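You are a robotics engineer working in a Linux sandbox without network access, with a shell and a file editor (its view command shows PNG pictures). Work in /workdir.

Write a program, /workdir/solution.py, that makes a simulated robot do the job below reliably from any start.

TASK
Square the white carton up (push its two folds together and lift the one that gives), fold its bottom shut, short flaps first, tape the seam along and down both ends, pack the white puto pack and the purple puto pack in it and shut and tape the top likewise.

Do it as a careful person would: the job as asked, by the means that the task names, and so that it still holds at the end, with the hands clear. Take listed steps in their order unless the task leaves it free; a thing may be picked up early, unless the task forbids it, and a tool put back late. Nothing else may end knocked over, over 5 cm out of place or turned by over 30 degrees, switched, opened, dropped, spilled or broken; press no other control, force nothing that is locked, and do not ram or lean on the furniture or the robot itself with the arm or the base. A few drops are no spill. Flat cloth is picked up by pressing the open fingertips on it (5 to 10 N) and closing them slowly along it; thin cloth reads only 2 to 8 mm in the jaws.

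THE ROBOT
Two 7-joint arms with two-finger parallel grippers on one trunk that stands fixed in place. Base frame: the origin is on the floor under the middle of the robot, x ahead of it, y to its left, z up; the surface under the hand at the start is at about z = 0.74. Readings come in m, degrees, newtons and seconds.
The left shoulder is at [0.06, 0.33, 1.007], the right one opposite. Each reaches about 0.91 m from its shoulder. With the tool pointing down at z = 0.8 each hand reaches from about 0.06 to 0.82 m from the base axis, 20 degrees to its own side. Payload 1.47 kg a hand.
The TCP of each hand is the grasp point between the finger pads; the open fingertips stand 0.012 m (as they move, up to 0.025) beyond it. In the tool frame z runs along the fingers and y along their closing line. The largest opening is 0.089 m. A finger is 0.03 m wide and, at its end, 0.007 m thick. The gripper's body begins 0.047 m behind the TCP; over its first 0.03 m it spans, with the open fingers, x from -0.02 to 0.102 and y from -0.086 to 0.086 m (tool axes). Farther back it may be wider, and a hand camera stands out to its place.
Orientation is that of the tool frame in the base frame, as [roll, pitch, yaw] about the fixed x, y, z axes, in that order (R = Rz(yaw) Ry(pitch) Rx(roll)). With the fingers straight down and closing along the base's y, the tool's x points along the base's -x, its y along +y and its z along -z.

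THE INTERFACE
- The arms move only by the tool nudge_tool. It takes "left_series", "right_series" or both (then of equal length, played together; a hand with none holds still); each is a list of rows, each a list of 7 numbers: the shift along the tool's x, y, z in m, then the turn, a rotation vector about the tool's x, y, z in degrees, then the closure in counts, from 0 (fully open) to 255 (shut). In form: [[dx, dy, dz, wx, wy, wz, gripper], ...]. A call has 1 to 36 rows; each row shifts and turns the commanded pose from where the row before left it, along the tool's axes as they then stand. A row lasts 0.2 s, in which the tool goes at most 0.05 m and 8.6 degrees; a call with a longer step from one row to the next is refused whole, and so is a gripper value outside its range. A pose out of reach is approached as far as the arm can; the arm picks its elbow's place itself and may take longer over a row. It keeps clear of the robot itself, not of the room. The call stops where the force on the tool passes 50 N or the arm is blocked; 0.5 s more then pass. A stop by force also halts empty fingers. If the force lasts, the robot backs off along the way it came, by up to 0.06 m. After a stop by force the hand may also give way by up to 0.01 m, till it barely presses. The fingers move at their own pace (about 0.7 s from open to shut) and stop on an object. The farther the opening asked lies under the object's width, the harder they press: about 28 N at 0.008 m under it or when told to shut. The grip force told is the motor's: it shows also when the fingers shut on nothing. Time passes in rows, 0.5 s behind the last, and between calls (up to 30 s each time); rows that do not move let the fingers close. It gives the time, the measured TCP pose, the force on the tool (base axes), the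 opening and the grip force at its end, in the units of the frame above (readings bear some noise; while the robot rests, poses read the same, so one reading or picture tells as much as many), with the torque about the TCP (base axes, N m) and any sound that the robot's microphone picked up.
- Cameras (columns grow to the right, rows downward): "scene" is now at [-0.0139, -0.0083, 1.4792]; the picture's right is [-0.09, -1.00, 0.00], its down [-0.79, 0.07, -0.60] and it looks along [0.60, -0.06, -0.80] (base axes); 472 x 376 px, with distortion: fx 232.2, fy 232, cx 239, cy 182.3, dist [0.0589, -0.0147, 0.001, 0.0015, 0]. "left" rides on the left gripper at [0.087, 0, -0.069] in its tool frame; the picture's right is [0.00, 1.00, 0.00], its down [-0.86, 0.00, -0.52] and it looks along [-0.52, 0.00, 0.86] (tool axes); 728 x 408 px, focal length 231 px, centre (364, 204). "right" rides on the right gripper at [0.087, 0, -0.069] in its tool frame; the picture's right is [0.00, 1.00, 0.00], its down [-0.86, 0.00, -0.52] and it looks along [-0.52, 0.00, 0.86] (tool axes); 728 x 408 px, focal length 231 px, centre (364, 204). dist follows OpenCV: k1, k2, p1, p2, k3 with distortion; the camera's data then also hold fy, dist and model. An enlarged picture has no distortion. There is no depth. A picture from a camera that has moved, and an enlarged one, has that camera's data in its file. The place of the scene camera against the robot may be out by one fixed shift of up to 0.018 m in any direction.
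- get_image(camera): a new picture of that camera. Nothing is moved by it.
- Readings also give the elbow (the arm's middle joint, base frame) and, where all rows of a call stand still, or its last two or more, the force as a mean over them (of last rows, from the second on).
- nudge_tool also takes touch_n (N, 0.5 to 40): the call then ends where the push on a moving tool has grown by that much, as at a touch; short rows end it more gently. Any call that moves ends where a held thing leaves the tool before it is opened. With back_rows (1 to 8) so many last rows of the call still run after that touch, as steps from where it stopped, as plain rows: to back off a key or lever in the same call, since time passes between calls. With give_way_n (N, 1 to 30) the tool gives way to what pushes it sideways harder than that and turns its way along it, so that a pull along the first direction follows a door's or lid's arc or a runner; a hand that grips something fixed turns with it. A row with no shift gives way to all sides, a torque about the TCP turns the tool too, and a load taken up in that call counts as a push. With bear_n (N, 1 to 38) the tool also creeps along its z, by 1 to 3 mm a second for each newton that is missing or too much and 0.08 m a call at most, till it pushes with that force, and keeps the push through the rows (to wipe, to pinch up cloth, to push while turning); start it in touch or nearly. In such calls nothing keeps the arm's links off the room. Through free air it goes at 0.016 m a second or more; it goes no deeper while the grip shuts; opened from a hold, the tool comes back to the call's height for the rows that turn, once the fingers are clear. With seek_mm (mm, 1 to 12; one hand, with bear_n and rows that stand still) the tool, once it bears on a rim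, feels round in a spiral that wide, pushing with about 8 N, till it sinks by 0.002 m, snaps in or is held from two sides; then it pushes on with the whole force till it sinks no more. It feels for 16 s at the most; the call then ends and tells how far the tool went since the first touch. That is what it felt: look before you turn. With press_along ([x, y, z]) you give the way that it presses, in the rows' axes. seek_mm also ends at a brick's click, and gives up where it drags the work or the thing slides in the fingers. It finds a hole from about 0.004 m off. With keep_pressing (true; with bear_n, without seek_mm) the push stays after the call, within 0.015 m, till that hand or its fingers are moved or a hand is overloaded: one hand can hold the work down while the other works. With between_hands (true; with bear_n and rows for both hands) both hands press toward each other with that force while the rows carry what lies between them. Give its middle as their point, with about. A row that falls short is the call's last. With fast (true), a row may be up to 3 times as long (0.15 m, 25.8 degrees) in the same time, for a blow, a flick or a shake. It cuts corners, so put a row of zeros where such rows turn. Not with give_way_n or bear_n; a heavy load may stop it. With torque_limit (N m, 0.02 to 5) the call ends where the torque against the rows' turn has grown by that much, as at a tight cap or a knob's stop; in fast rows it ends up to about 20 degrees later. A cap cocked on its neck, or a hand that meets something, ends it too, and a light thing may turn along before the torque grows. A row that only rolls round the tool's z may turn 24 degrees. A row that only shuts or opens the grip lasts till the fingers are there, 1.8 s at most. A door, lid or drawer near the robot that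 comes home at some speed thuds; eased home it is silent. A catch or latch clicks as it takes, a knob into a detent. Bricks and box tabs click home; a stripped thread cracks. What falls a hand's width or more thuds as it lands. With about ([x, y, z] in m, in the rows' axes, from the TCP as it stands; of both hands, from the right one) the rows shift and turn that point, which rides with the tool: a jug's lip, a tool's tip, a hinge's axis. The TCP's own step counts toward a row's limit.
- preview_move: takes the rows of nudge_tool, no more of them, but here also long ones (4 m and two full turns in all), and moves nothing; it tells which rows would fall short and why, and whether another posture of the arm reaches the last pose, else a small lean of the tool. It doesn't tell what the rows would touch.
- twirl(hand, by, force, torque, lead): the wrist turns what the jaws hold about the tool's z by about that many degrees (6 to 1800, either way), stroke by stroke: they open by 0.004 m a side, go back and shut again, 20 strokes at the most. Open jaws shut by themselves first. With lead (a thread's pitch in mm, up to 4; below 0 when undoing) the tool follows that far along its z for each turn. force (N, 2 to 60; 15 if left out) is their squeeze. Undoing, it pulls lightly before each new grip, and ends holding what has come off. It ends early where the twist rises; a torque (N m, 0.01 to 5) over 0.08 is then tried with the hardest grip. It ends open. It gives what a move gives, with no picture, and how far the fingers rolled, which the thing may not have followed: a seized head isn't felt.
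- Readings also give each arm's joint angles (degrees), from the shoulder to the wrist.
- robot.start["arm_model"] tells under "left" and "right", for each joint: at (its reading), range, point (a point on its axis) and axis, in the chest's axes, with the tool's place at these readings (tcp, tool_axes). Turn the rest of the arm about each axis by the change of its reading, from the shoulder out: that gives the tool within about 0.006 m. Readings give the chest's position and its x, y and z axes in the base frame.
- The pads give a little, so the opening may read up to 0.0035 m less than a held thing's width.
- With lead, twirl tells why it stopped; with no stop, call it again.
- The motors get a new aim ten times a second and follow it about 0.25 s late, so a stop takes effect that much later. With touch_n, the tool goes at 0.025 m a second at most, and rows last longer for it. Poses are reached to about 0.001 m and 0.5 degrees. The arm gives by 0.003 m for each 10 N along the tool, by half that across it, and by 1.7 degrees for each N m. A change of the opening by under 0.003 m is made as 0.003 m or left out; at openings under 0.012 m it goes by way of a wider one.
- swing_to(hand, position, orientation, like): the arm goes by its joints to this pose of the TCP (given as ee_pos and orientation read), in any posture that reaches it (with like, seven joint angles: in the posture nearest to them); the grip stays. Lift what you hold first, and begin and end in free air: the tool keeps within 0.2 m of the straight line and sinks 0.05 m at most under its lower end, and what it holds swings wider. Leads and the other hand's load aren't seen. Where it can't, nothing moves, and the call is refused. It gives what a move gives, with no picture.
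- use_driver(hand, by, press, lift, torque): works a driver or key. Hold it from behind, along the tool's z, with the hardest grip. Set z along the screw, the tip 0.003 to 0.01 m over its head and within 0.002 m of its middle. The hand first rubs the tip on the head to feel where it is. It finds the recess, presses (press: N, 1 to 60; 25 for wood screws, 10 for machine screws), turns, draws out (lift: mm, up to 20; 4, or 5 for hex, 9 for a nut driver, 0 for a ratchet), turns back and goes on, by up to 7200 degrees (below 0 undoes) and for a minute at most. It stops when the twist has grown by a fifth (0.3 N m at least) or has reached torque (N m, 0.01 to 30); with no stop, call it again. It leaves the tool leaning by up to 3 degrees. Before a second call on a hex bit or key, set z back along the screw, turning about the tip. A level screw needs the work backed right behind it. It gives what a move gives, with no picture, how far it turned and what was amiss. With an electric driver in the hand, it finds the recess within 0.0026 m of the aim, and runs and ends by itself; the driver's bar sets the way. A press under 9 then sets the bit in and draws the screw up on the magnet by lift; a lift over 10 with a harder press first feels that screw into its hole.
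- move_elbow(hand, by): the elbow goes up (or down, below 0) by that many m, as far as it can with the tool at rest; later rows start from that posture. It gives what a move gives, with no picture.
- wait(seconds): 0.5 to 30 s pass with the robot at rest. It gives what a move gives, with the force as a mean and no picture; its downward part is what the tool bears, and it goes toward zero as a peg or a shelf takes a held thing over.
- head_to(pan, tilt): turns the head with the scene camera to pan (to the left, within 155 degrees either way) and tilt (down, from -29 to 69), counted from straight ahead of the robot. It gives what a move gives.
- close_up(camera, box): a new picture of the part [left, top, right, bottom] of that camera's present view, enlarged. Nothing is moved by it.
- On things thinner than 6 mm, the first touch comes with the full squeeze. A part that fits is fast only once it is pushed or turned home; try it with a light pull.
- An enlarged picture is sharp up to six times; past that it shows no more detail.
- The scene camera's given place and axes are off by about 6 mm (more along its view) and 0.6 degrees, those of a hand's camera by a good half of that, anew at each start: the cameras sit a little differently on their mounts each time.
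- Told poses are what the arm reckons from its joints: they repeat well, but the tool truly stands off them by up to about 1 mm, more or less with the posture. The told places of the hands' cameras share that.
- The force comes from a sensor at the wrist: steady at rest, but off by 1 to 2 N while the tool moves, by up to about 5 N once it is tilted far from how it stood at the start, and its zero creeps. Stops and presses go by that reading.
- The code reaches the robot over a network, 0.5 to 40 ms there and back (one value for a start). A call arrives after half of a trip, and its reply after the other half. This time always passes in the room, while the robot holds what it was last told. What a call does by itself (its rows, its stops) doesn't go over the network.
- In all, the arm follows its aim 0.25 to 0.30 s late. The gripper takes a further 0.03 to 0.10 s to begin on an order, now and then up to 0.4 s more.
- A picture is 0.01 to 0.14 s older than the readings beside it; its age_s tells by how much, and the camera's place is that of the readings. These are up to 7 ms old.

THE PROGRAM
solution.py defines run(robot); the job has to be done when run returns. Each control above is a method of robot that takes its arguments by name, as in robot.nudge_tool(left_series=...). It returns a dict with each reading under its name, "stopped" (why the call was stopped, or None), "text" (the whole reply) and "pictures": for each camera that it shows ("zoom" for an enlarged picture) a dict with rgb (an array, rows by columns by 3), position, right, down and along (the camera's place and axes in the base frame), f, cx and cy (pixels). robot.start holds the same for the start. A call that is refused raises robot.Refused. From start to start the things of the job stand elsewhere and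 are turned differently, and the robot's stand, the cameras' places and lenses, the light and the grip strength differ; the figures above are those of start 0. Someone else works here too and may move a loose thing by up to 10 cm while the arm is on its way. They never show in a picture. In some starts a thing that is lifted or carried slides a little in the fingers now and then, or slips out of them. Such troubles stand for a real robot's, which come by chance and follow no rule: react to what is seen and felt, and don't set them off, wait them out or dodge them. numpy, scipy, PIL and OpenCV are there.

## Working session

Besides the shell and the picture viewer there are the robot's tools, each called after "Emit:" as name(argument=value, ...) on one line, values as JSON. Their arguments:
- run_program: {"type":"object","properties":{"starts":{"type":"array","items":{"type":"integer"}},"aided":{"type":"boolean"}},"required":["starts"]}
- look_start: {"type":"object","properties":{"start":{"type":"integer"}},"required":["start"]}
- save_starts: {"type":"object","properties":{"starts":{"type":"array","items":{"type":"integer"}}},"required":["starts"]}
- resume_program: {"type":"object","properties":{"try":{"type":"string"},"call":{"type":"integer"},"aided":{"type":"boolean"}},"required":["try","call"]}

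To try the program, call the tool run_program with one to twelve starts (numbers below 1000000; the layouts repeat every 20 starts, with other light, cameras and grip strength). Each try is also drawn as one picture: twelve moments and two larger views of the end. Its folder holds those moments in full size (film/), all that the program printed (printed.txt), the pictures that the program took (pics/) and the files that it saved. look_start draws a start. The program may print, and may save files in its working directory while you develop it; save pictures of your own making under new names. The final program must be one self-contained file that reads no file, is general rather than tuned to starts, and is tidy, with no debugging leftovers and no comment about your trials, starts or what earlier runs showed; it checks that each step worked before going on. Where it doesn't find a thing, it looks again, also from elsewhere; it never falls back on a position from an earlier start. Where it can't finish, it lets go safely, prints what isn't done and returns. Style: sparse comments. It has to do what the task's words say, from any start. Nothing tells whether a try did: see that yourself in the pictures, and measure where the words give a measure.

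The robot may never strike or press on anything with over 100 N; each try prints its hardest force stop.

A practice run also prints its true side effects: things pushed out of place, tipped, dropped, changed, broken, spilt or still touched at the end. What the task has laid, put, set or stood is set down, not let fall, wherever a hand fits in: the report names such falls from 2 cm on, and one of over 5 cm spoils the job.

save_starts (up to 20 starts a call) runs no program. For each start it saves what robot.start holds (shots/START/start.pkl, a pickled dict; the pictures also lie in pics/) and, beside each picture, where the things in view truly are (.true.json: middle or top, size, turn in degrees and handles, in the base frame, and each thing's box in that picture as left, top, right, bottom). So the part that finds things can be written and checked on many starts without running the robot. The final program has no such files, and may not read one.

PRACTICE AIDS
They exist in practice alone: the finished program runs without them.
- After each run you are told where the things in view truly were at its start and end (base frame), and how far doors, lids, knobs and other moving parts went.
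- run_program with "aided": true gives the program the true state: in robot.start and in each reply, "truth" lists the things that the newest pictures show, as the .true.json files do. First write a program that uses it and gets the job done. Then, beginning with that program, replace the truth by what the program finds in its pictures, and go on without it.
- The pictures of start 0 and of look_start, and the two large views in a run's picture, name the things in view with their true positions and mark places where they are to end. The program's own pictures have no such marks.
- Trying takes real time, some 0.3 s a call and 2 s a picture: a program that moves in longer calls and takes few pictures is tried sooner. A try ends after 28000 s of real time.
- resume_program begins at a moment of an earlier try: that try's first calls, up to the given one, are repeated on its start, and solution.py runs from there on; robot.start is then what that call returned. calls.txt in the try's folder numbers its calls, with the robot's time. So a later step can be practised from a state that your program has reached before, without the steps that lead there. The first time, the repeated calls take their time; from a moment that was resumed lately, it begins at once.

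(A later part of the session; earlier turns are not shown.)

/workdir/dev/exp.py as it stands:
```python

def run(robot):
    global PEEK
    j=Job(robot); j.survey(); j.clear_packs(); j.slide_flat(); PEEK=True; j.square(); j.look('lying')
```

```bash
cd /workdir; sed -i 's/false/False/g' dev/src/d_log.py; cat dev/build.sh; wc dev/src/* dev/*.py
```

```text
#!/bin/bash
# build.sh eyes-part : solution.py for practice = motion + eyes + job + log + dev/exp.py
cd /workdir; cat dev/src/a_motion.py dev/src/${1:-b_truth}.py dev/src/c_job.py dev/src/d_log.py dev/exp.py > solution.py; python3 -m py_compile solution.py
  224  1043  8516 dev/src/a_motion.py
   52   316  2488 dev/src/b_truth.py
  333  2025 15904 dev/src/c_job.py
   30   358  2988 dev/src/d_log.py
   23    61  1112 dev/cam.py
    4    11   135 dev/exp.py
   65   280  4074 dev/fake.py
   25    62  2241 dev/g.py
   12    38   750 dev/g2.py
   46   129  2423 dev/ik.py
   15    55   947 dev/ik2.py
   59   169  3158 dev/ik3.py
   24    73  1184 dev/ik4.py
   34    69  2244 dev/kin.py
   27   100  1708 dev/lay.py
   45   118  2267 dev/lib0.py
  143   493  7967 dev/lib1.py
   14    41   716 dev/mont.py
   13    30   711 dev/ov.py
   16    69   810 dev/tab.py
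   20    54  1086 dev/top.py
 1224  5594 63429 total
```

```bash
cd /workdir; cat dev/src/a_motion.py dev/src/b_truth.py
```

```text
import cv2
import numpy as np
from scipy import ndimage
from scipy.spatial.transform import Rotation

X, Y, Z = np.eye(3)
HANDS = ("left", "right")
SIDE = {"left": 1, "right": -1}
TABLE = 0.74
OPENING = 0.0887
TIP = 0.0245                  # shut fingertips beyond the TCP


class Trouble(Exception):
    """A step did not come out as it should."""


def vec(*a):
    return np.array(a, float)


def unit(a):
    return a / np.linalg.norm(a)


def cos(deg):
    return np.cos(np.radians(deg))


def sin(deg):
    return np.sin(np.radians(deg))


def turn(axis, deg):
    return Rotation.from_rotvec(unit(axis) * np.radians(deg)).as_matrix()


def heading(deg):
    return vec(cos(deg), sin(deg), 0)


def wrap(deg, period=360):
    return (deg + period / 2) % period - period / 2


def frame(z, x):
    z = unit(z)
    x = unit(x - z * (x @ z))
    return np.column_stack([x, np.cross(z, x), z])


def rotvec(R):
    return Rotation.from_matrix(R).as_rotvec()


def closure(gap):
    return int(round(255 * (1 - gap / OPENING)))


class Arm:
    """Kinematics of one arm, to choose postures that last through a move."""

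    def __init__(self, model, chest):
        self.zero = np.radians(model["at"])
        self.limits = np.radians(model["range"])
        self.points = np.array(model["point"]) + chest
        self.axes = np.array([unit(np.array(a, float)) for a in model["axis"]])
        self.tcp = np.array(model["tcp"]) + chest
        self.tool = np.array(model["tool_axes"]).T

    def chain(self, q):
        turns = Rotation.from_rotvec(self.axes * (q - self.zero)[:, None]).as_matrix()
        R, t, points, axes = np.eye(3), np.zeros(3), [], []
        for r, point, axis in zip(turns, self.points, self.axes):
            points.append(R @ point + t)
            axes.append(R @ axis)
            t, R = t + R @ (point - r @ point), R @ r
        return R @ self.tcp + t, R @ self.tool, np.array(points), np.array(axes)

    def step(self, q, p, R):
        at, tool, points, axes = self.chain(q)
        J = np.vstack([np.cross(axes, at - points).T, 0.3 * axes.T])
        miss = np.r_[p - at, 0.3 * rotvec(R @ tool.T)]
        size = np.linalg.norm(miss)
        dq = J.T @ np.linalg.solve(J @ J.T + 1e-4 * np.eye(6), miss * min(1, 0.1 / (size + 1e-9)))
        idle = np.linalg.svd(J)[2][-1]
        rise = idle[:3] @ np.cross(axes[:3], points[3] - points[:3])[:, 2]
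        return dq, size, idle * np.clip(3 * rise, -0.1, 0.1)

    def solve(self, q, p, R, elbow_up=True):
        for i in range(60):
            dq, miss, up = self.step(q, p, R)
            q = np.clip(q + dq + up * (elbow_up and i < 50), *self.limits.T)
        return q if miss < 0.002 else None

    def follow(self, q, poses):
        """The posture after these poses, and the least margin to a joint limit in degrees."""
        p0, R0 = self.chain(q)[:2]
        margin = 90.0
        for p, R, *_ in poses:
            w = rotvec(R @ R0.T)
            n = 1 + int(max(np.linalg.norm(p - p0) / 0.04, np.linalg.norm(w) / 0.15))
            for s in np.arange(1, n + 1) / n:
                for _ in range(3):
                    dq, miss, _ = self.step(q, p0 + s * (p - p0), Rotation.from_rotvec(s * w).as_matrix() @ R0)
                    q = q + dq
                room = np.degrees(np.minimum(q - self.limits[:, 0], self.limits[:, 1] - q)).min()
                margin = min(margin, room if miss < 0.003 else -90)
            p0, R0 = p, R
        return q, margin


class Hands:
    """Moves the tools through poses (position, axes[, closure]) of the base frame."""

    def __init__(self, robot):
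        self.robot, self.now = robot, robot.start
        chest = vec(*robot.start["chest position"])
        self.arms = {h: Arm(robot.start["arm_model"][h], chest) for h in HANDS}
        self.aim = {h: self.pose(h) for h in HANDS}
        self.grip = {h: max(0, closure(self.gap(h))) for h in HANDS}

    def pose(self, h):
        R = Rotation.from_euler("xyz", self.now[h + "_orientation"], degrees=True).as_matrix()
        return vec(*self.now[h + "_ee_pos"]), R

    def force(self, h):
        return vec(*self.now[h + "_wrist_force"])

    def gap(self, h):
        return self.now[h + "_finger_gap"]

    def joints(self, h):
        return np.radians(self.now[h + "_joint angles"])

    def wait(self, seconds):
        self.now = self.robot.wait(seconds=seconds)

    def rows(self, paths, step, twist):
        rows, at = {h: [] for h in paths}, dict(self.aim)
        for stage in zip(*paths.values()):
            legs, n = {}, 1
            for h, (p, R, *grip) in zip(paths, stage):
                self.grip[h] = grip[0] if grip else self.grip[h]
                p0, R0 = at[h]
                legs[h], at[h] = (R0, p - p0, rotvec(R0.T @ R)), (p, R)
                n = max(n, np.linalg.norm(p - p0) / step, np.degrees(np.linalg.norm(legs[h][2])) / twist)
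            n = int(np.ceil(n - 1e-6))
            for h, (R0, shift, w) in legs.items():
                for i in range(n):
                    R = R0 @ Rotation.from_rotvec(w * i / n).as_matrix()
                    rows[h].append([*(R.T @ shift / n).tolist(), *np.degrees(w / n).tolist(), self.grip[h]])
        return rows, at

    def move(self, paths, step=0.03, twist=7.0, touch=None):
        """Plays the hands' paths together. Returns whether a touch of that force ended them."""
        rows, end = self.rows(paths, step, twist)
        count = len(next(iter(rows.values())))
        size = -(-count // -(-count // 36))
        for i in range(0, count, size):
            series = {h + "_series": r[i:i + size] for h, r in rows.items()}
            self.now = self.robot.nudge_tool(**series, **({"touch_n": touch} if touch else {}))
            if self.now["stopped"]:
                break
        stopped = self.now["stopped"]
        short = [h for h in paths if np.linalg.norm(self.pose(h)[0] - end[h][0]) > 0.02]
        self.aim = {**end, **{h: self.pose(h) for h in (paths if stopped or short else ())}}
        if stopped and touch and "as much as was asked" in stopped:
            return True
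        if stopped or short:
            raise Trouble(stopped or f"the {short[0]} arm fell short of its aim")
        return False

    def go(self, h, *path, **how):
        return self.move({h: path}, **how)

    def shift(self, shifts, **how):
        return self.move({h: [(self.aim[h][0] + d, self.aim[h][1])] for h, d in shifts.items()}, **how)

    def close(self, h, grip):
        self.go(h, (*self.aim[h], grip))

    def swing(self, h, p, R, q):
        angles = Rotation.from_matrix(R).as_euler("xyz", degrees=True)
        try:
            self.now = self.robot.swing_to(hand=h, position=p.tolist(), orientation=angles.tolist(),
                                           like=np.degrees(q).tolist())
        except self.robot.Refused as why:
            raise Trouble(f"the {h} arm can't swing there: {why}")
        if self.now["stopped"] or np.linalg.norm(self.pose(h)[0] - p) > 0.01:
            self.aim[h] = self.pose(h)
            raise Trouble(self.now["stopped"] or f"the {h} arm's swing fell short")
        self.aim[h] = (p, R)

    def posture(self, h, path):
        """An elbow-up posture at the path's start from which the arm can follow all of it."""
        arm, best = self.arms[h], (-90, None)
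        for roll in (0, -110, 110):
            q = arm.solve(np.radians([0, 0, 0, 110, 0, 70, roll]), *path[0][:2])
            margin = -90 if q is None else arm.follow(q, path)[1]
            if margin > best[0]:
                best = (margin, q)
            if margin > 25:
                break
        if best[0] < 0:
            raise Trouble(f"out of the {h} arm's reach")
        return best

    def travel(self, paths):
        """Goes through free air to the start of each path: straight if the posture stays good."""
        straight = {}
        for h, path in paths.items():
            arm, (margin, q) = self.arms[h], self.posture(h, path)
            reached, room = arm.follow(self.joints(h), path[:1])
            room = min(room, arm.follow(reached, path)[1])
            drop = arm.chain(q)[2][3, 2] - arm.chain(reached)[2][3, 2]
            if room > min(10, margin - 3) and drop < 0.02:
                straight[h] = path[:1]
            else:
                self.swing(h, *path[0][:2], q)
                if len(path[0]) > 2 and path[0][2] != self.grip[h]:
                    straight[h] = path[:1]
        if straight:
            self.move(straight, step=0.04, twist=8.0)


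class Box:
    HEIGHTS = {"lying": 0.078, "inverted": 0.1255, "upright": 0.0515}

    def __init__(self, centre, yaw, stance):
        self.centre, self.yaw, self.stance = vec(centre[0], centre[1], TABLE), yaw, stance
        self.far, self.left = heading(yaw), heading(yaw + 90)
        self.height = self.HEIGHTS[stance]
        self.top = self.centre + (self.height + 0.05) * Z


class Eyes:
    def __init__(s, robot, hands):
        s.robot, s.hands, s.T, s.fresh = robot, hands, {}, set()
        s.take(robot.start)
    def take(s, r):
        for t in r.get('truth') or []:
            s.T[t['name']] = t; s.fresh.add(t['name'])
    def shots(s, cams):
        s.fresh = set()
        for c in cams: s.take(s.robot.get_image(camera=c))
    def state(s):
        ab = lambda n: ''.join(w[0] for w in n.split()[2:4])
        c = s.T.get('white carton', {})
        print('     T', ' '.join(f"{ab(n)}={t['now']:.0f}" for n, t in sorted(s.T.items(), key=lambda a: ab(a[0])[::-1])
              if 'now' in t and n in s.fresh and abs(t['now']) > 1.5 and ab(n) != 'bw'), *((c.get('centre'), c.get('yaw'), c.get('tilt')) if 'white carton' in s.fresh else ()))
    def peek(s):
        if PEEK:
            s.fresh = set(); s.take(s.robot.close_up(camera='scene', box=[150, 90, 350, 250])); s.state()
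    def P(s, n): return vec(*s.T['white carton ' + n]['centre'])
    def thing(s, n):
        t = s.T[n]; return vec(*t['centre'][:2], TABLE), t['yaw']
    def survey(s):
        s.shots(['scene', 'left', 'right'])
        a, b = s.P('left wall'), s.P('back wall'); u = unit((b - a) * [1, 1, 0])
        c = a + 0.111 * u; c[2] = TABLE
        return (c, np.degrees(np.arctan2(u[1], u[0]))), {n: s.thing(n + ' puto pack') for n in PACKS}, s.thing('red tape gun')
    def pack(s, n, old):
        s.shots(['left']); return s.thing(n + ' puto pack')
    def gun(s, old):
        s.shots(['right']); return s.thing('red tape gun')
    def carton(s, old, stance, hands):
        s.shots(list(hands) + ['scene']); s.state()
        a, b = s.P('left wall'), s.P('right wall')
        if not {'white carton left wall', 'white carton right wall'} <= s.fresh: print('STALE')
        d = a - b
        if d[1] < 0: d = -d
        yaw = np.degrees(np.arctan2(d[1], d[0])) - 90
        if stance != 'lying' and 'white carton' in s.fresh: yaw = wrap(s.T['white carton']['yaw'] + 90, 180)
        print('     box', ((a + b) / 2).round(4), round(yaw, 1))
        return Box((a + b) / 2, yaw, stance)
```

```bash
cd /workdir; cat dev/src/c_job.py; cut -c1-300 dev/src/d_log.py; cat dev/exp.py; cat dev/fake.py
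```

```text
PACKS = ("white", "purple")
SPOT_Y, SQUARE_Y = -0.11, -0.04
ROLLER = vec(0.1415, -0.0505, 0.030)      # in the gun's frame: x to the nose, z off its plate
HANDLE = vec(-0.058, -0.017, 0.0294)
FORWARD = frame(-Z, X)                    # tool down, its camera on the far side
TAKEN, HELD = turn(Y, -40) @ FORWARD, turn(Y, -46.5) @ FORWARD


def by_tip(point, R, *grip, tip=TIP):
    return (point - tip * R[:, 2], R, *grip)


def leaning(out, lean, x):
    """The tool pointing down with its body leaning towards out."""
    return frame(-cos(lean) * Z - sin(lean) * out, x)


class Job:
    def __init__(self, robot):
        self.hands = Hands(robot)
        self.eyes = Eyes(robot, self.hands)

    # ---- looking

    def watch_pose(self, h, at):
        out = SIDE[h] * Y
        return vec(at[0], at[1], 1.08) + 0.26 * out, leaning(out, 15, out), 0

    def look(self, stance, hands=HANDS):
        at = self.box.centre
        self.hands.travel({h: [self.watch_pose(h, at)] for h in hands})
        self.box = self.eyes.carton(self.box, stance, hands)
        return self.box

    def survey(self):
        self.hands.shift({h: (1.12 - self.hands.aim[h][0][2]) * Z for h in HANDS})
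        self.hands.travel({h: [self.watch_pose(h, (0.42, -0.08))] for h in HANDS})
        self.flat, self.packs, self.gun = self.eyes.survey()
        self.spot = vec(np.clip(self.flat[0][0], 0.40, 0.49), SPOT_Y, 0)

    # ---- the packs

    def take_pack(self, name, height, offset=0.0):
        """Grips a pack with the TCP that high over its foot; returns the tool's axes."""
        hands = self.hands
        for _ in range(2):
            centre, yaw = self.packs[name]
            R = frame(-Z, heading(wrap(yaw - 20, 180) + 20))
            hands.travel({"left": [(centre + 0.2 * Z, R, 0), (centre + height * Z, R)]})
            self.packs[name] = self.eyes.pack(name, self.packs[name])
        centre, yaw = self.packs[name]
        R = frame(-Z, heading(wrap(yaw - 20, 180) + 20))
        grasp = centre + height * Z - offset * R[:, 0]
        hands.go("left", (grasp + 0.05 * Z, R), (grasp, R))
        hands.close("left", 125)
        if abs(hands.gap("left") - 0.055) > 0.005:
            raise Trouble(f"missed the {name} pack")
        return R

    def clear_packs(self):
        hands, free = self.hands, 0.56
        for name in sorted(PACKS, key=lambda n: -self.packs[n][0][1]):
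            R = self.take_pack(name, 0.031)
            to = vec(self.spot[0] - 0.03, free, TABLE)
            hands.go("left", (hands.aim["left"][0] + 0.07 * Z, R), (to + 0.101 * Z, FORWARD), (to + 0.037 * Z, FORWARD))
            hands.go("left", (to + 0.027 * Z, FORWARD), touch=2, step=0.003)
            hands.close("left", 0)
            hands.shift({"left": 0.14 * Z})
            self.packs[name] = (to, 0.0)
            free -= 0.14

    # ---- squaring

    def slide_flat(self):
        """Squeezes the flat carton lightly by its folds and slides it square in front of the robot."""
        hands, (centre, yaw) = self.hands, self.flat
        goal = vec(self.spot[0], SQUARE_Y, TABLE)
        swivel = wrap(-90 - yaw)

        def at(h, s, half, z):
            u = heading(yaw + swivel * np.clip(1.4 * s - 0.4, 0, 1))
            middle = centre + (goal - centre) * min(1, 1.6 * s)
            return by_tip(middle - SIDE[h] * (half[h] + 0.016) * u + z * Z, frame(-Z, u), 255)

        wide, stages = dict.fromkeys(HANDS, 0.198), np.linspace(0, 1, 13)
        hands.travel({h: [at(h, 0, wide, 0.2)] + [at(h, s, wide, 0) for s in stages] for h in HANDS})
        hands.move({h: [at(h, 0, wide, 0.012)] for h in HANDS})
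        hands.move({h: [at(h, 0, wide, 0.0012)] for h in HANDS}, step=0.004)
        if not hands.move({h: [at(h, 0, dict.fromkeys(HANDS, 0.176), 0.0012)] for h in HANDS}, step=0.002, touch=2):
            raise Trouble("the flat carton isn't between the fingers")
        half = {h: abs((hands.aim[h][0] - centre) @ heading(yaw)) - 0.016 - 0.002 for h in HANDS}
        hands.move({h: [at(h, s, half, 0.0012) for s in stages] for h in HANDS}, step=0.015, twist=4)
        hands.move({h: [at(h, 1, wide, 0.0012), at(h, 1, wide, 0.12)] for h in HANDS})
        self.flat = (goal, -90.0)

    def square(self):
        hands = self.hands
        centre, yaw = self.flat
        u = heading(yaw)
        v = np.cross(Z, u)

        def finger(h, point, lean):
            return by_tip(point, leaning(-SIDE[h] * u, lean, v), 255)

        lean = {"left": 8, "right": 10}
        beside = {h: centre - SIDE[h] * 0.203 * u for h in HANDS}
        hands.travel({h: [finger(h, beside[h] + z * Z, lean[h]) for z in (0.12, 0)] for h in HANDS})
        hands.move({h: [finger(h, beside[h] + 0.008 * Z, lean[h])] for h in HANDS})
        for h in HANDS:
            hands.shift({h: -0.014 * Z}, touch=3, step=0.002)
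        hands.shift({"left": 0.012 * u + 0.0003 * Z, "right": 0.0055 * Z}, step=0.004)
        if not hands.shift({"right": -0.03 * u}, touch=4, step=0.002):
            raise Trouble("the flat carton isn't between the fingers")
        (stop, Rl), (start, Rr) = hands.aim["left"], hands.aim["right"]
        toe = stop + TIP * Rl[:, 2]

        def fold(angle, press):
            return start + 0.15 * ((cos(angle) - cos(2)) * u + (sin(angle) - sin(2)) * Z) - press * (cos(angle) * u + sin(angle) * Z), Rr

        hands.go("right", fold(2, 0.004), fold(7, 0.005), step=0.004)
        push = 0
        for press in np.arange(0.008, 0.03, 0.003):
            hands.go("right", fold(8, press))
            push, before = hands.force("right") @ u, push
            if push < before + 0.5:
                break
        else:
            raise Trouble("the carton's fold doesn't give")
        arc = ((15, press * 0.7, 8), (25, 0.005, 8), (40, 0.004, 8), (55, 0.003, 18), (70, 0.002, 27), (82, 0.001, 35))
        for a, p, tilt in arc:
            hands.move({"right": [fold(a, p)], "left": [finger("left", toe + 0.007 * (sin(tilt) - sin(8)) * Z, tilt)]}, step=0.008, twist=3)
            self.eyes.peek()
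        hands.shift({"left": -0.04 * u + 0.02 * Z}, step=0.01)
        hands.shift({"left": -0.16 * u + 0.16 * Z})
        for a in (95, 105, 115, 125):
            hands.go("right", fold(a - 5, 0.001), fold(a, 0.001), step=0.008)
            self.eyes.peek()
        hands.go("right", *[fold(a, 0.001) for a in (130, 135, 140, 145)], step=0.002, touch=5)
        self.eyes.peek()
        hands.wait(8)
        hands.go("right", *[fold(a, -0.002) for a in (130, 120, 110, 100, 90, 80)], step=0.008)
        hands.shift({"right": 0.03 * u + 0.08 * Z})
        self.box = Box(centre - 0.075 * u, yaw + 90, "lying")

    # ---- turning over

    def tip_over(self, stance):
        """Squeezes the carton by its ends, turns its near side up and sets it down on the work spot."""
        hands, box = self.hands, self.box
        middle = box.centre + (box.height + 0.008) * Z
        aim = turn(box.left, -38) @ -Z

        def pinch(h, half, up=0.0):
            out = SIDE[h] * box.left
            R = frame(cos(30) * aim - sin(30) * out, out)
            return middle + half * out + up * Z - R @ vec(-0.014, 0, 0.0238), R, 110

        after = Box(self.spot + TABLE * Z, 0.0, stance)
        lifted = max(box.height, after.height) + 0.055

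        def carried(pose, s, height):
            R = turn(Z, -box.yaw * s) @ turn(box.left, 90 * s)
            centre = box.centre + s * (after.centre - box.centre) + height * Z
            return centre + R @ (pose[0] - box.centre - box.height * Z), R @ pose[1]

        stages = np.linspace(0, 1, 16)
        hands.travel({h: [pinch(h, 0.16, 0.14), pinch(h, 0.125)] + [carried(pinch(h, 0.11), s, lifted) for s in stages]
                      for h in HANDS})
        hands.move({h: [pinch(h, 0.15, 0.02), pinch(h, 0.125)] for h in HANDS})
        if not hands.move({h: [pinch(h, 0.10)] for h in HANDS}, touch=3, step=0.003):
            raise Trouble("the carton isn't between the hands")
        hands.shift({h: -0.0035 * SIDE[h] * box.left for h in HANDS})
        held = dict(hands.aim)
        hands.move({h: [carried(held[h], s, lifted) for s in stages] + [carried(held[h], 1, after.height + 0.008)]
                    for h in HANDS}, step=0.02, twist=6.1)
        hands.move({h: [carried(held[h], 1, after.height - 0.006)] for h in HANDS}, touch=2, step=0.002)
        hands.shift({h: 0.02 * SIDE[h] * Y for h in HANDS}, step=0.005)
        hands.shift({h: 0.04 * SIDE[h] * Y + 0.12 * Z for h in HANDS})
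        self.box = after

    # ---- flaps

    def fold_short(self):
        hands, box = self.hands, self.box

        def finger(h, angle, clear=0.0, reach=0.048):
            out = SIDE[h] * box.left
            R = leaning(out, 15, out)
            normal, along = cos(angle) * out + sin(angle) * Z, cos(angle) * Z - sin(angle) * out
            hinge = box.top + 0.1115 * out - 0.003 * Z
            return by_tip(hinge + reach * along + normal * (0.0015 + clear + 0.016 * abs(R[:, 0] @ normal)), R, 255)

        hands.travel({h: [finger(h, 0, 0.03, 0.11), finger(h, 120)] for h in HANDS})
        hands.move({h: [finger(h, 0, 0.025)] for h in HANDS})
        hands.move({h: [finger(h, a) for a in range(0, 121, 10)] for h in HANDS}, step=0.008)
        hands.wait(8)
        hands.move({h: [finger(h, a) for a in (105, 90, 75, 60)] for h in HANDS}, step=0.01)
        hands.shift({h: 0.1 * Z + 0.03 * SIDE[h] * box.left for h in HANDS})

    def on_edge(self, out, angle, press, lean, aside=0.0):
        """The shut fingertips bearing on a long flap's free edge."""
        box = self.box
        R = leaning(out, lean, -box.far)
        edge = box.top + 0.0765 * out + 0.0755 * (cos(angle) * Z - sin(angle) * out)
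        return by_tip(edge + aside * out + press * R[:, 2], R, 255)

    def fold_near(self):
        hands, box = self.hands, self.box
        R = leaning(box.far, 6, box.far)
        hold = lambda z: by_tip(box.top + 0.025 * box.far + z * Z, R, 0, tip=0.0123)
        edge = lambda angle, press: self.on_edge(-box.far, angle, press, 20)
        hands.travel({"left": [hold(0.12), hold(0)], "right": [edge(0, -0.05), edge(88, 0)]})
        hands.move({"left": [hold(0.05)], "right": [edge(0, -0.012)]})
        hands.go("left", hold(-0.011), step=0.01)
        hands.go("right", edge(0, 0.003), step=0.004)
        hands.go("right", *[edge(a, 0.003) for a in range(5, 41, 5)], step=0.004)
        self.eyes.peek()
        hands.shift({"left": 0.13 * Z + 0.02 * box.far})
        hands.go("right", *[edge(a, 0.003) for a in (50, 60, 70, 80)], step=0.007)
        self.eyes.peek()
        hands.wait(4)
        hands.go("right", *[edge(a, -0.002) for a in (70, 55, 40)], step=0.012)
        hands.shift({"right": 0.09 * Z})

    def fold_far(self):
        hands, box = self.hands, self.box
        edge = lambda angle, press: self.on_edge(box.far, angle, press, 3, 0.004)
        hands.travel({"right": [edge(0, -0.05), edge(88, 0)]})
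        hands.go("right", edge(0, -0.012))
        hands.go("right", edge(0, 0.003), step=0.004)
        hands.go("right", *[edge(a, 0.003) for a in range(5, 86, 8)], step=0.006)
        self.eyes.peek()
        hands.wait(4)
        hands.go("right", *[edge(a, -0.002) for a in (70, 55, 40)], step=0.012)
        hands.shift({"right": 0.09 * Z})

    # ---- taping

    def gun_pose(self, tool, up=0.0):
        centre, yaw = self.gun
        return centre + turn(Z, yaw) @ HANDLE + up * Z, turn(Z, yaw) @ tool

    def carry_pose(self):
        return vec(self.spot[0], SPOT_Y - 0.17, 1.17), HELD

    def take_gun(self):
        hands = self.hands
        hands.travel({"right": [(*self.gun_pose(TAKEN, 0.2), 130), self.gun_pose(TAKEN)]})
        self.gun = self.eyes.gun(self.gun)
        hands.go("right", self.gun_pose(TAKEN, 0.06))
        hands.go("right", self.gun_pose(TAKEN), step=0.015)
        hands.close("right", 255)
        if abs(hands.gap("right") - 0.021) > 0.005:
            raise Trouble("missed the tape gun's handle")
        hands.go("right", self.gun_pose(TAKEN, 0.33), self.carry_pose())

    def put_gun(self):
        hands = self.hands
        path = [self.carry_pose(), self.gun_pose(HELD, 0.33), self.gun_pose(HELD, 0.012)]
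        hands.swing("right", *path[0], hands.posture("right", path)[1])
        hands.go("right", *path[1:])
        hands.go("right", self.gun_pose(HELD, -0.004), touch=3, step=0.002)
        hands.close("right", 130)
        hands.shift({"right": -0.05 * hands.aim["right"][1][:, 2] + 0.01 * Z}, step=0.015)
        hands.shift({"right": 0.2 * Z})

    def tape(self):
        hands, box = self.hands, self.box
        face, end = box.top + 0.0015 * Z, 0.113

        def gun(along, up, tilt):
            """The roller's middle over the seam; the handle tilts from upright towards the left."""
            G = frame(-box.far, -sin(tilt) * box.left - cos(tilt) * Z)
            return face + along * box.left + up * Z - G @ (ROLLER - HANDLE), G @ HELD

        R = leaning(box.left, 11, box.left)
        hold = lambda z: by_tip(face + 0.03 * box.left + z * Z, R, 82, tip=0.021)
        hands.travel({"left": [hold(0.12), hold(0)]})
        hands.go("left", hold(0.06))
        hands.go("left", hold(-0.001), step=0.01)
        start = gun(-end - 0.035, 0.06, -2)
        hands.swing("right", *start, hands.arms["right"].solve(np.radians([40, -54, -26, 142, -42, 50, -143]), *start, False))
        hands.go("right", gun(-end - 0.027, -0.06, -2))
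        weight = hands.force("right")
        if not hands.go("right", gun(-end, -0.06, -2), touch=2, step=0.002):
            raise Trouble("the roller found no end wall")
        wall = (hands.aim["right"][0] - gun(0, 0, -2)[0]) @ box.left + 0.003
        hands.go("right", gun(wall, -0.06, -2), gun(wall, 0, -2), step=0.008)
        hands.go("right", *[gun(wall + 0.011 * (1 - cos(a)), 0.0115 * sin(a), -2) for a in (30, 60, 90)], gun(-0.055, 0.0115, -2), step=0.006)
        self.eyes.peek()
        hands.shift({"left": 0.07 * Z + 0.03 * box.left})
        hands.travel({"left": [(vec(0.35, 0.45, 1.1), R)]})
        hands.travel({"left": [(vec(0.2, 0.68, 1.1), R)]})
        for along, tilt in ((-0.01, 16), (0.04, 36), (0.1, 56)):
            hands.go("right", gun(along, 0.012, tilt), step=0.012, twist=5)
        self.eyes.peek()
        hands.go("right", *[gun(end + 0.013 * sin(a), 0.013 * cos(a), 56) for a in (0, 30, 60, 90)], step=0.004)
        hands.go("right", gun(end + 0.011, -0.005, 56), gun(end + 0.003, -0.007, 56), step=0.003)
        hands.go("right", gun(end - 0.004, -0.062, 56), step=0.005)
        self.eyes.peek()
        hands.go("right", gun(end - 0.004, -0.062, 25), twist=4)
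        hands.go("right", gun(end + 0.03, -0.062, 27), step=0.006)
        hands.go("right", gun(end + 0.04, 0.06, 27), gun(0, 0.06, 10), start)

    def shut(self, stance):
        self.look(stance)
        self.fold_short()
        self.look(stance)
        self.fold_near()
        self.look(stance)
        self.fold_far()
        self.look(stance)
        self.take_gun()
        self.tape()
        self.put_gun()
        self.look(stance)

    def pack(self, name, side):
        hands, box = self.hands, self.box
        R = self.take_pack(name, 0.057, 0.012)
        hands.go("left", (hands.aim["left"][0] + 0.2 * Z, R))
        out = side * box.far
        R = leaning(-out, 18, box.left)
        edge = box.centre + 0.006 * Z + 0.015 * out - 0.012 * box.left
        low = edge + 0.028 * (cos(18) * out + sin(18) * Z) - 0.057 * R[:, 2]
        hands.go("left", (low + 0.2 * Z - 0.008 * out, R))
        hands.go("left", (low + 0.1 * Z - 0.008 * out, R), (low + 0.008 * Z, R), step=0.015)
        hands.go("left", (low - 0.004 * Z, R), touch=2, step=0.002)
        self.eyes.peek()
        hands.close("left", closure(0.064))
        hands.go("left", (low + 0.1 * Z - 0.012 * out, R), (low + 0.2 * Z - 0.012 * out, R), step=0.015)


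import inspect
np.set_printoptions(precision=3, suppress=True, linewidth=200)
PEEK = False
def _where():
    f = [x for x in inspect.stack(0) if x.frame.f_locals.get('self').__class__.__name__ == 'Job']
    return f"{f[0].function}:{f[0].lineno}" if f else ''
def _logged(fn):
    def w(self, *a, **k):
        hs = [a[0]] if isinstance(a[0], str) else list(a[0])
        try:
            return fn(self, *a, **k)
        finally:
            n = self.now; o = f"{n['time']:.0f} {_where()} {'SW' if fn.__name__ == 'swing' else ''}"
            for h in hs:
                p = self.pose(h)[0]; e = (p - self.aim[h][0]) * 1000
                o += f" {h[0]}{p} F{self.force(h)}" + (f" e{e.round(0)}" if np.linalg.norm(e) > 2 else '')
                if fn.__name__ == 'swing' or k.get('step') == 0.04: o += f" q{np.degrees(self.joints(h)).round(0)}"
            print(' '.join(o.replace('. ', ' ').replace('.]', ']').replace('[ ', '[').split()), (n['stopped'] or '').replace('the force on the tool changed by as much as was asked', 'touch').replace('stopped in ', '').split(';')[0][:90], n.get('sound') or '')
    return w
Hands.move = _logged(Hands.move); Hands.swing = _logged(Hands.swing)
_init = Hands.__init__
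def _hands(self, robot):
    if 'arm_model' not in robot.start: robot.start['arm_model'] = ARM_MODEL
    _init(self, robot)
    for h in HANDS:
        if self.now[h + '_grip_force'] > 5: self.grip[h] = 255 if self.gap(h) < 0.04 else 125
Hands.__init__ = _hands
ARM_MODEL = {"left": {"at": [40.29, -7.44, -11.89, 121.38, -1.65, 65.94, -150.81], "range": [[-175.0, 175.0], [-116.0, 118.0], [-175.0, 175.0], [-3.0, 181.0], [-175.0, 175.0], [-95.0, 178.0], [-175.0, 175.0]], "point": [[0.06, 0.33, 0.0], [0.06, 0.33, 0.0], [0.031, 0.3545, 0.2905], [0.0769, 0.3299, 

def run(robot):
    global PEEK
    j=Job(robot); j.survey(); j.clear_packs(); j.slide_flat(); PEEK=True; j.square(); j.look('lying')
"""Kinematic stand-in for the robot, to catch errors and reach problems offline."""
import sys,pickle,json,glob,numpy as np
sys.path.insert(0,'/workdir'); sys.path.insert(0,'/workdir/dev')
import solution as M
from scipy.spatial.transform import Rotation as Rot
import ik3
from lay import truth
class Fake:
    class Refused(Exception): pass
    def __init__(s,n):
        s.start=pickle.load(open(f'/workdir/shots/{n}/start.pkl','rb')); s.T=truth(n); s.start['truth']=list(s.T.values())
        s.arm={h:M.Arm(s.start['arm_model'][h],np.array([0,0,1.007])) for h in M.HANDS}
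        s.q={h:np.radians(s.start[h+'_joint angles']) for h in M.HANDS}; s.g={h:0 for h in M.HANDS}; s.t=0; s.worst={}
        s.cmd={h:s.arm[h].chain(s.q[h])[:2] for h in M.HANDS}; s.wall=-0.62 if 'red tape gun' not in s.T else max(-.82,s.T['red tape gun']['centre'][1]-.21)
    def note(s,k,v):
        w=M._where().split(':')[0]; 
        if v[0]<s.worst.get((w,k),(9e9,))[0]: s.worst[w,k]=(*v,M._where())
    def check(s):
        for h in M.HANDS:
            m,j=ik3.margin(h,s.q[h][None]); s.note('lim',(m,h,j)); s.note('clr',(*ik3.clear(h,s.q[h],s.wall),h))
        a,b=(ik3.caps(h,s.q[h]) for h in M.HANDS)
        s.note('arms',min((ik3.segd(*a[i][:2],*b[k][:2])-a[i][2]-b[k][2],i,k) for i in a for k in b))
    def reply(s,stopped=None):
        r=dict(stopped=stopped,time=s.t)
        for h in M.HANDS:
            p,R=s.arm[h].chain(s.q[h])[:2]; gap=0.0887*(1-s.g[h]/255)
            if s.g[h]==125: gap=.055
            if s.g[h]==255 and h=='right': gap=.021
            r.update({h+'_ee_pos':p,h+'_orientation':Rot.from_matrix(R).as_euler('xyz',degrees=True),h+'_wrist_force':[0,0,0],h+'_finger_gap':gap,h+'_joint angles':np.degrees(s.q[h]),h+'_grip_force':0})
        return r
    def nudge_tool(s,touch_n=None,**k):
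        n=len(next(iter(k.values()))); assert 1<=n<=36
        for i in range(int(n*0.55) if touch_n else n):
            for h in M.HANDS:
                if h+'_series' in k:
                    r=np.array(k[h+'_series'][i]); assert np.linalg.norm(r[:3])<=.05 and np.linalg.norm(r[3:6])<=8.6 and 0<=r[6]<=255
                    p,R=s.cmd[h]; s.cmd[h]=(p+R@r[:3],R@Rot.from_rotvec(r[3:6],degrees=True).as_matrix()); s.g[h]=r[6]
                    for _ in range(3): s.q[h]=np.clip(s.q[h]+s.arm[h].step(s.q[h],*s.cmd[h])[0],*s.arm[h].limits.T)
            s.t+=.2
            if i%3==2 or i==n-1: s.check()
        s.t+=.5
        return s.reply('the force on the tool changed by as much as was asked' if touch_n else None)
    def swing_to(s,hand,position,orientation,like):
        s.cmd[hand]=(np.array(position),Rot.from_euler('xyz',orientation,degrees=True).as_matrix()); q0=s.q[hand]
        for a in np.linspace(0,1,8): s.q[hand]=q0+a*(np.radians(like)-q0); s.check()
        s.t+=4; return s.reply()
    def wait(s,seconds): s.t+=seconds; return s.reply()
    def get_image(s,camera): return {}
    def close_up(s,camera,box): return {}
def whole(j):
    j.survey(); j.clear_packs(); j.slide_flat(); j.square(); j.look('lying'); j.tip_over('inverted'); j.shut('inverted')
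    j.tip_over('lying'); j.look('lying'); j.tip_over('upright'); j.look('upright'); j.pack('white',1); j.look('upright'); j.pack('purple',-1); j.shut('upright')
if __name__=='__main__':
    import io,contextlib
    M.Eyes.carton=lambda s,old,stance,hands:M.Box(old.centre,old.yaw,stance)
    M.Eyes.pack=lambda s,n,old:old
    for n in map(int,sys.argv[1:]):
        r=Fake(n)
        if 'red tape gun' not in r.T: r.start['truth'].append(dict(name='red tape gun',centre=[r.T['white carton left wall']['centre'][0]+.08,-.56],yaw=15)); r.wall=-.77
        o=io.StringIO()
        with contextlib.redirect_stdout(o):
            try: whole(M.Job(r)); e=''
            except M.Trouble as x: e=str(x)+' | '+o.getvalue().splitlines()[-1]
        open(f'/tmp/fake{n}.txt','w').write(o.getvalue())
        print(n,f'{r.t:.0f}s',o.getvalue().count('SW'),'swings',e,[(k[1],round(float(v[0]),3),*v[1:]) for k,v in r.worst.items() if v[0]<{'lim':8,'clr':.015,'arms':.015}[k[1]]],flush=True)
```

```bash
cd /workdir; dev/build.sh; time python3 dev/fake.py 6 14 13 9 2>&1 | cut -c1-600
```

```text
6 502s 18 swings  [('arms', -0.017, 'hand', 'cam', 'look:309'), ('arms', -0.002, 'hand', 'fing', 'fold_near:494'), ('clr', -0.015, 'el-wall', 'right', 'take_gun:530'), ('clr', -0.032, 'el-wall', 'right', 'put_gun:541')]
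14 110s 2 swings out of the left arm's reach | 110 look:309 l[0.4045 0.295 1.08 ] F[0 0 0] q[-5 -26 0 124 15 83 83] r[0.4045 -0.225 1.08 ] F[0 0 0] q[-10 -26 13 124 21 82 89]   []
13 99s 2 swings out of the left arm's reach | 99 look:309 l[0.4014 0.295 1.08 ] F[0 0 0] q[-19 -27 11 124 20 85 79] r[0.4014 -0.225 1.08 ] F[0 0 0] q[-13 -27 16 125 22 82 88]   [('lim', 7.277, 'right', 4, 'slide_flat:366')]
9 509s 17 swings  [('arms', -0.017, 'hand', 'cam', 'look:309'), ('arms', -0.002, 'hand', 'fing', 'fold_near:494')]
real	0m30.176s
user	0m30.097s
sys	0m0.190s
```

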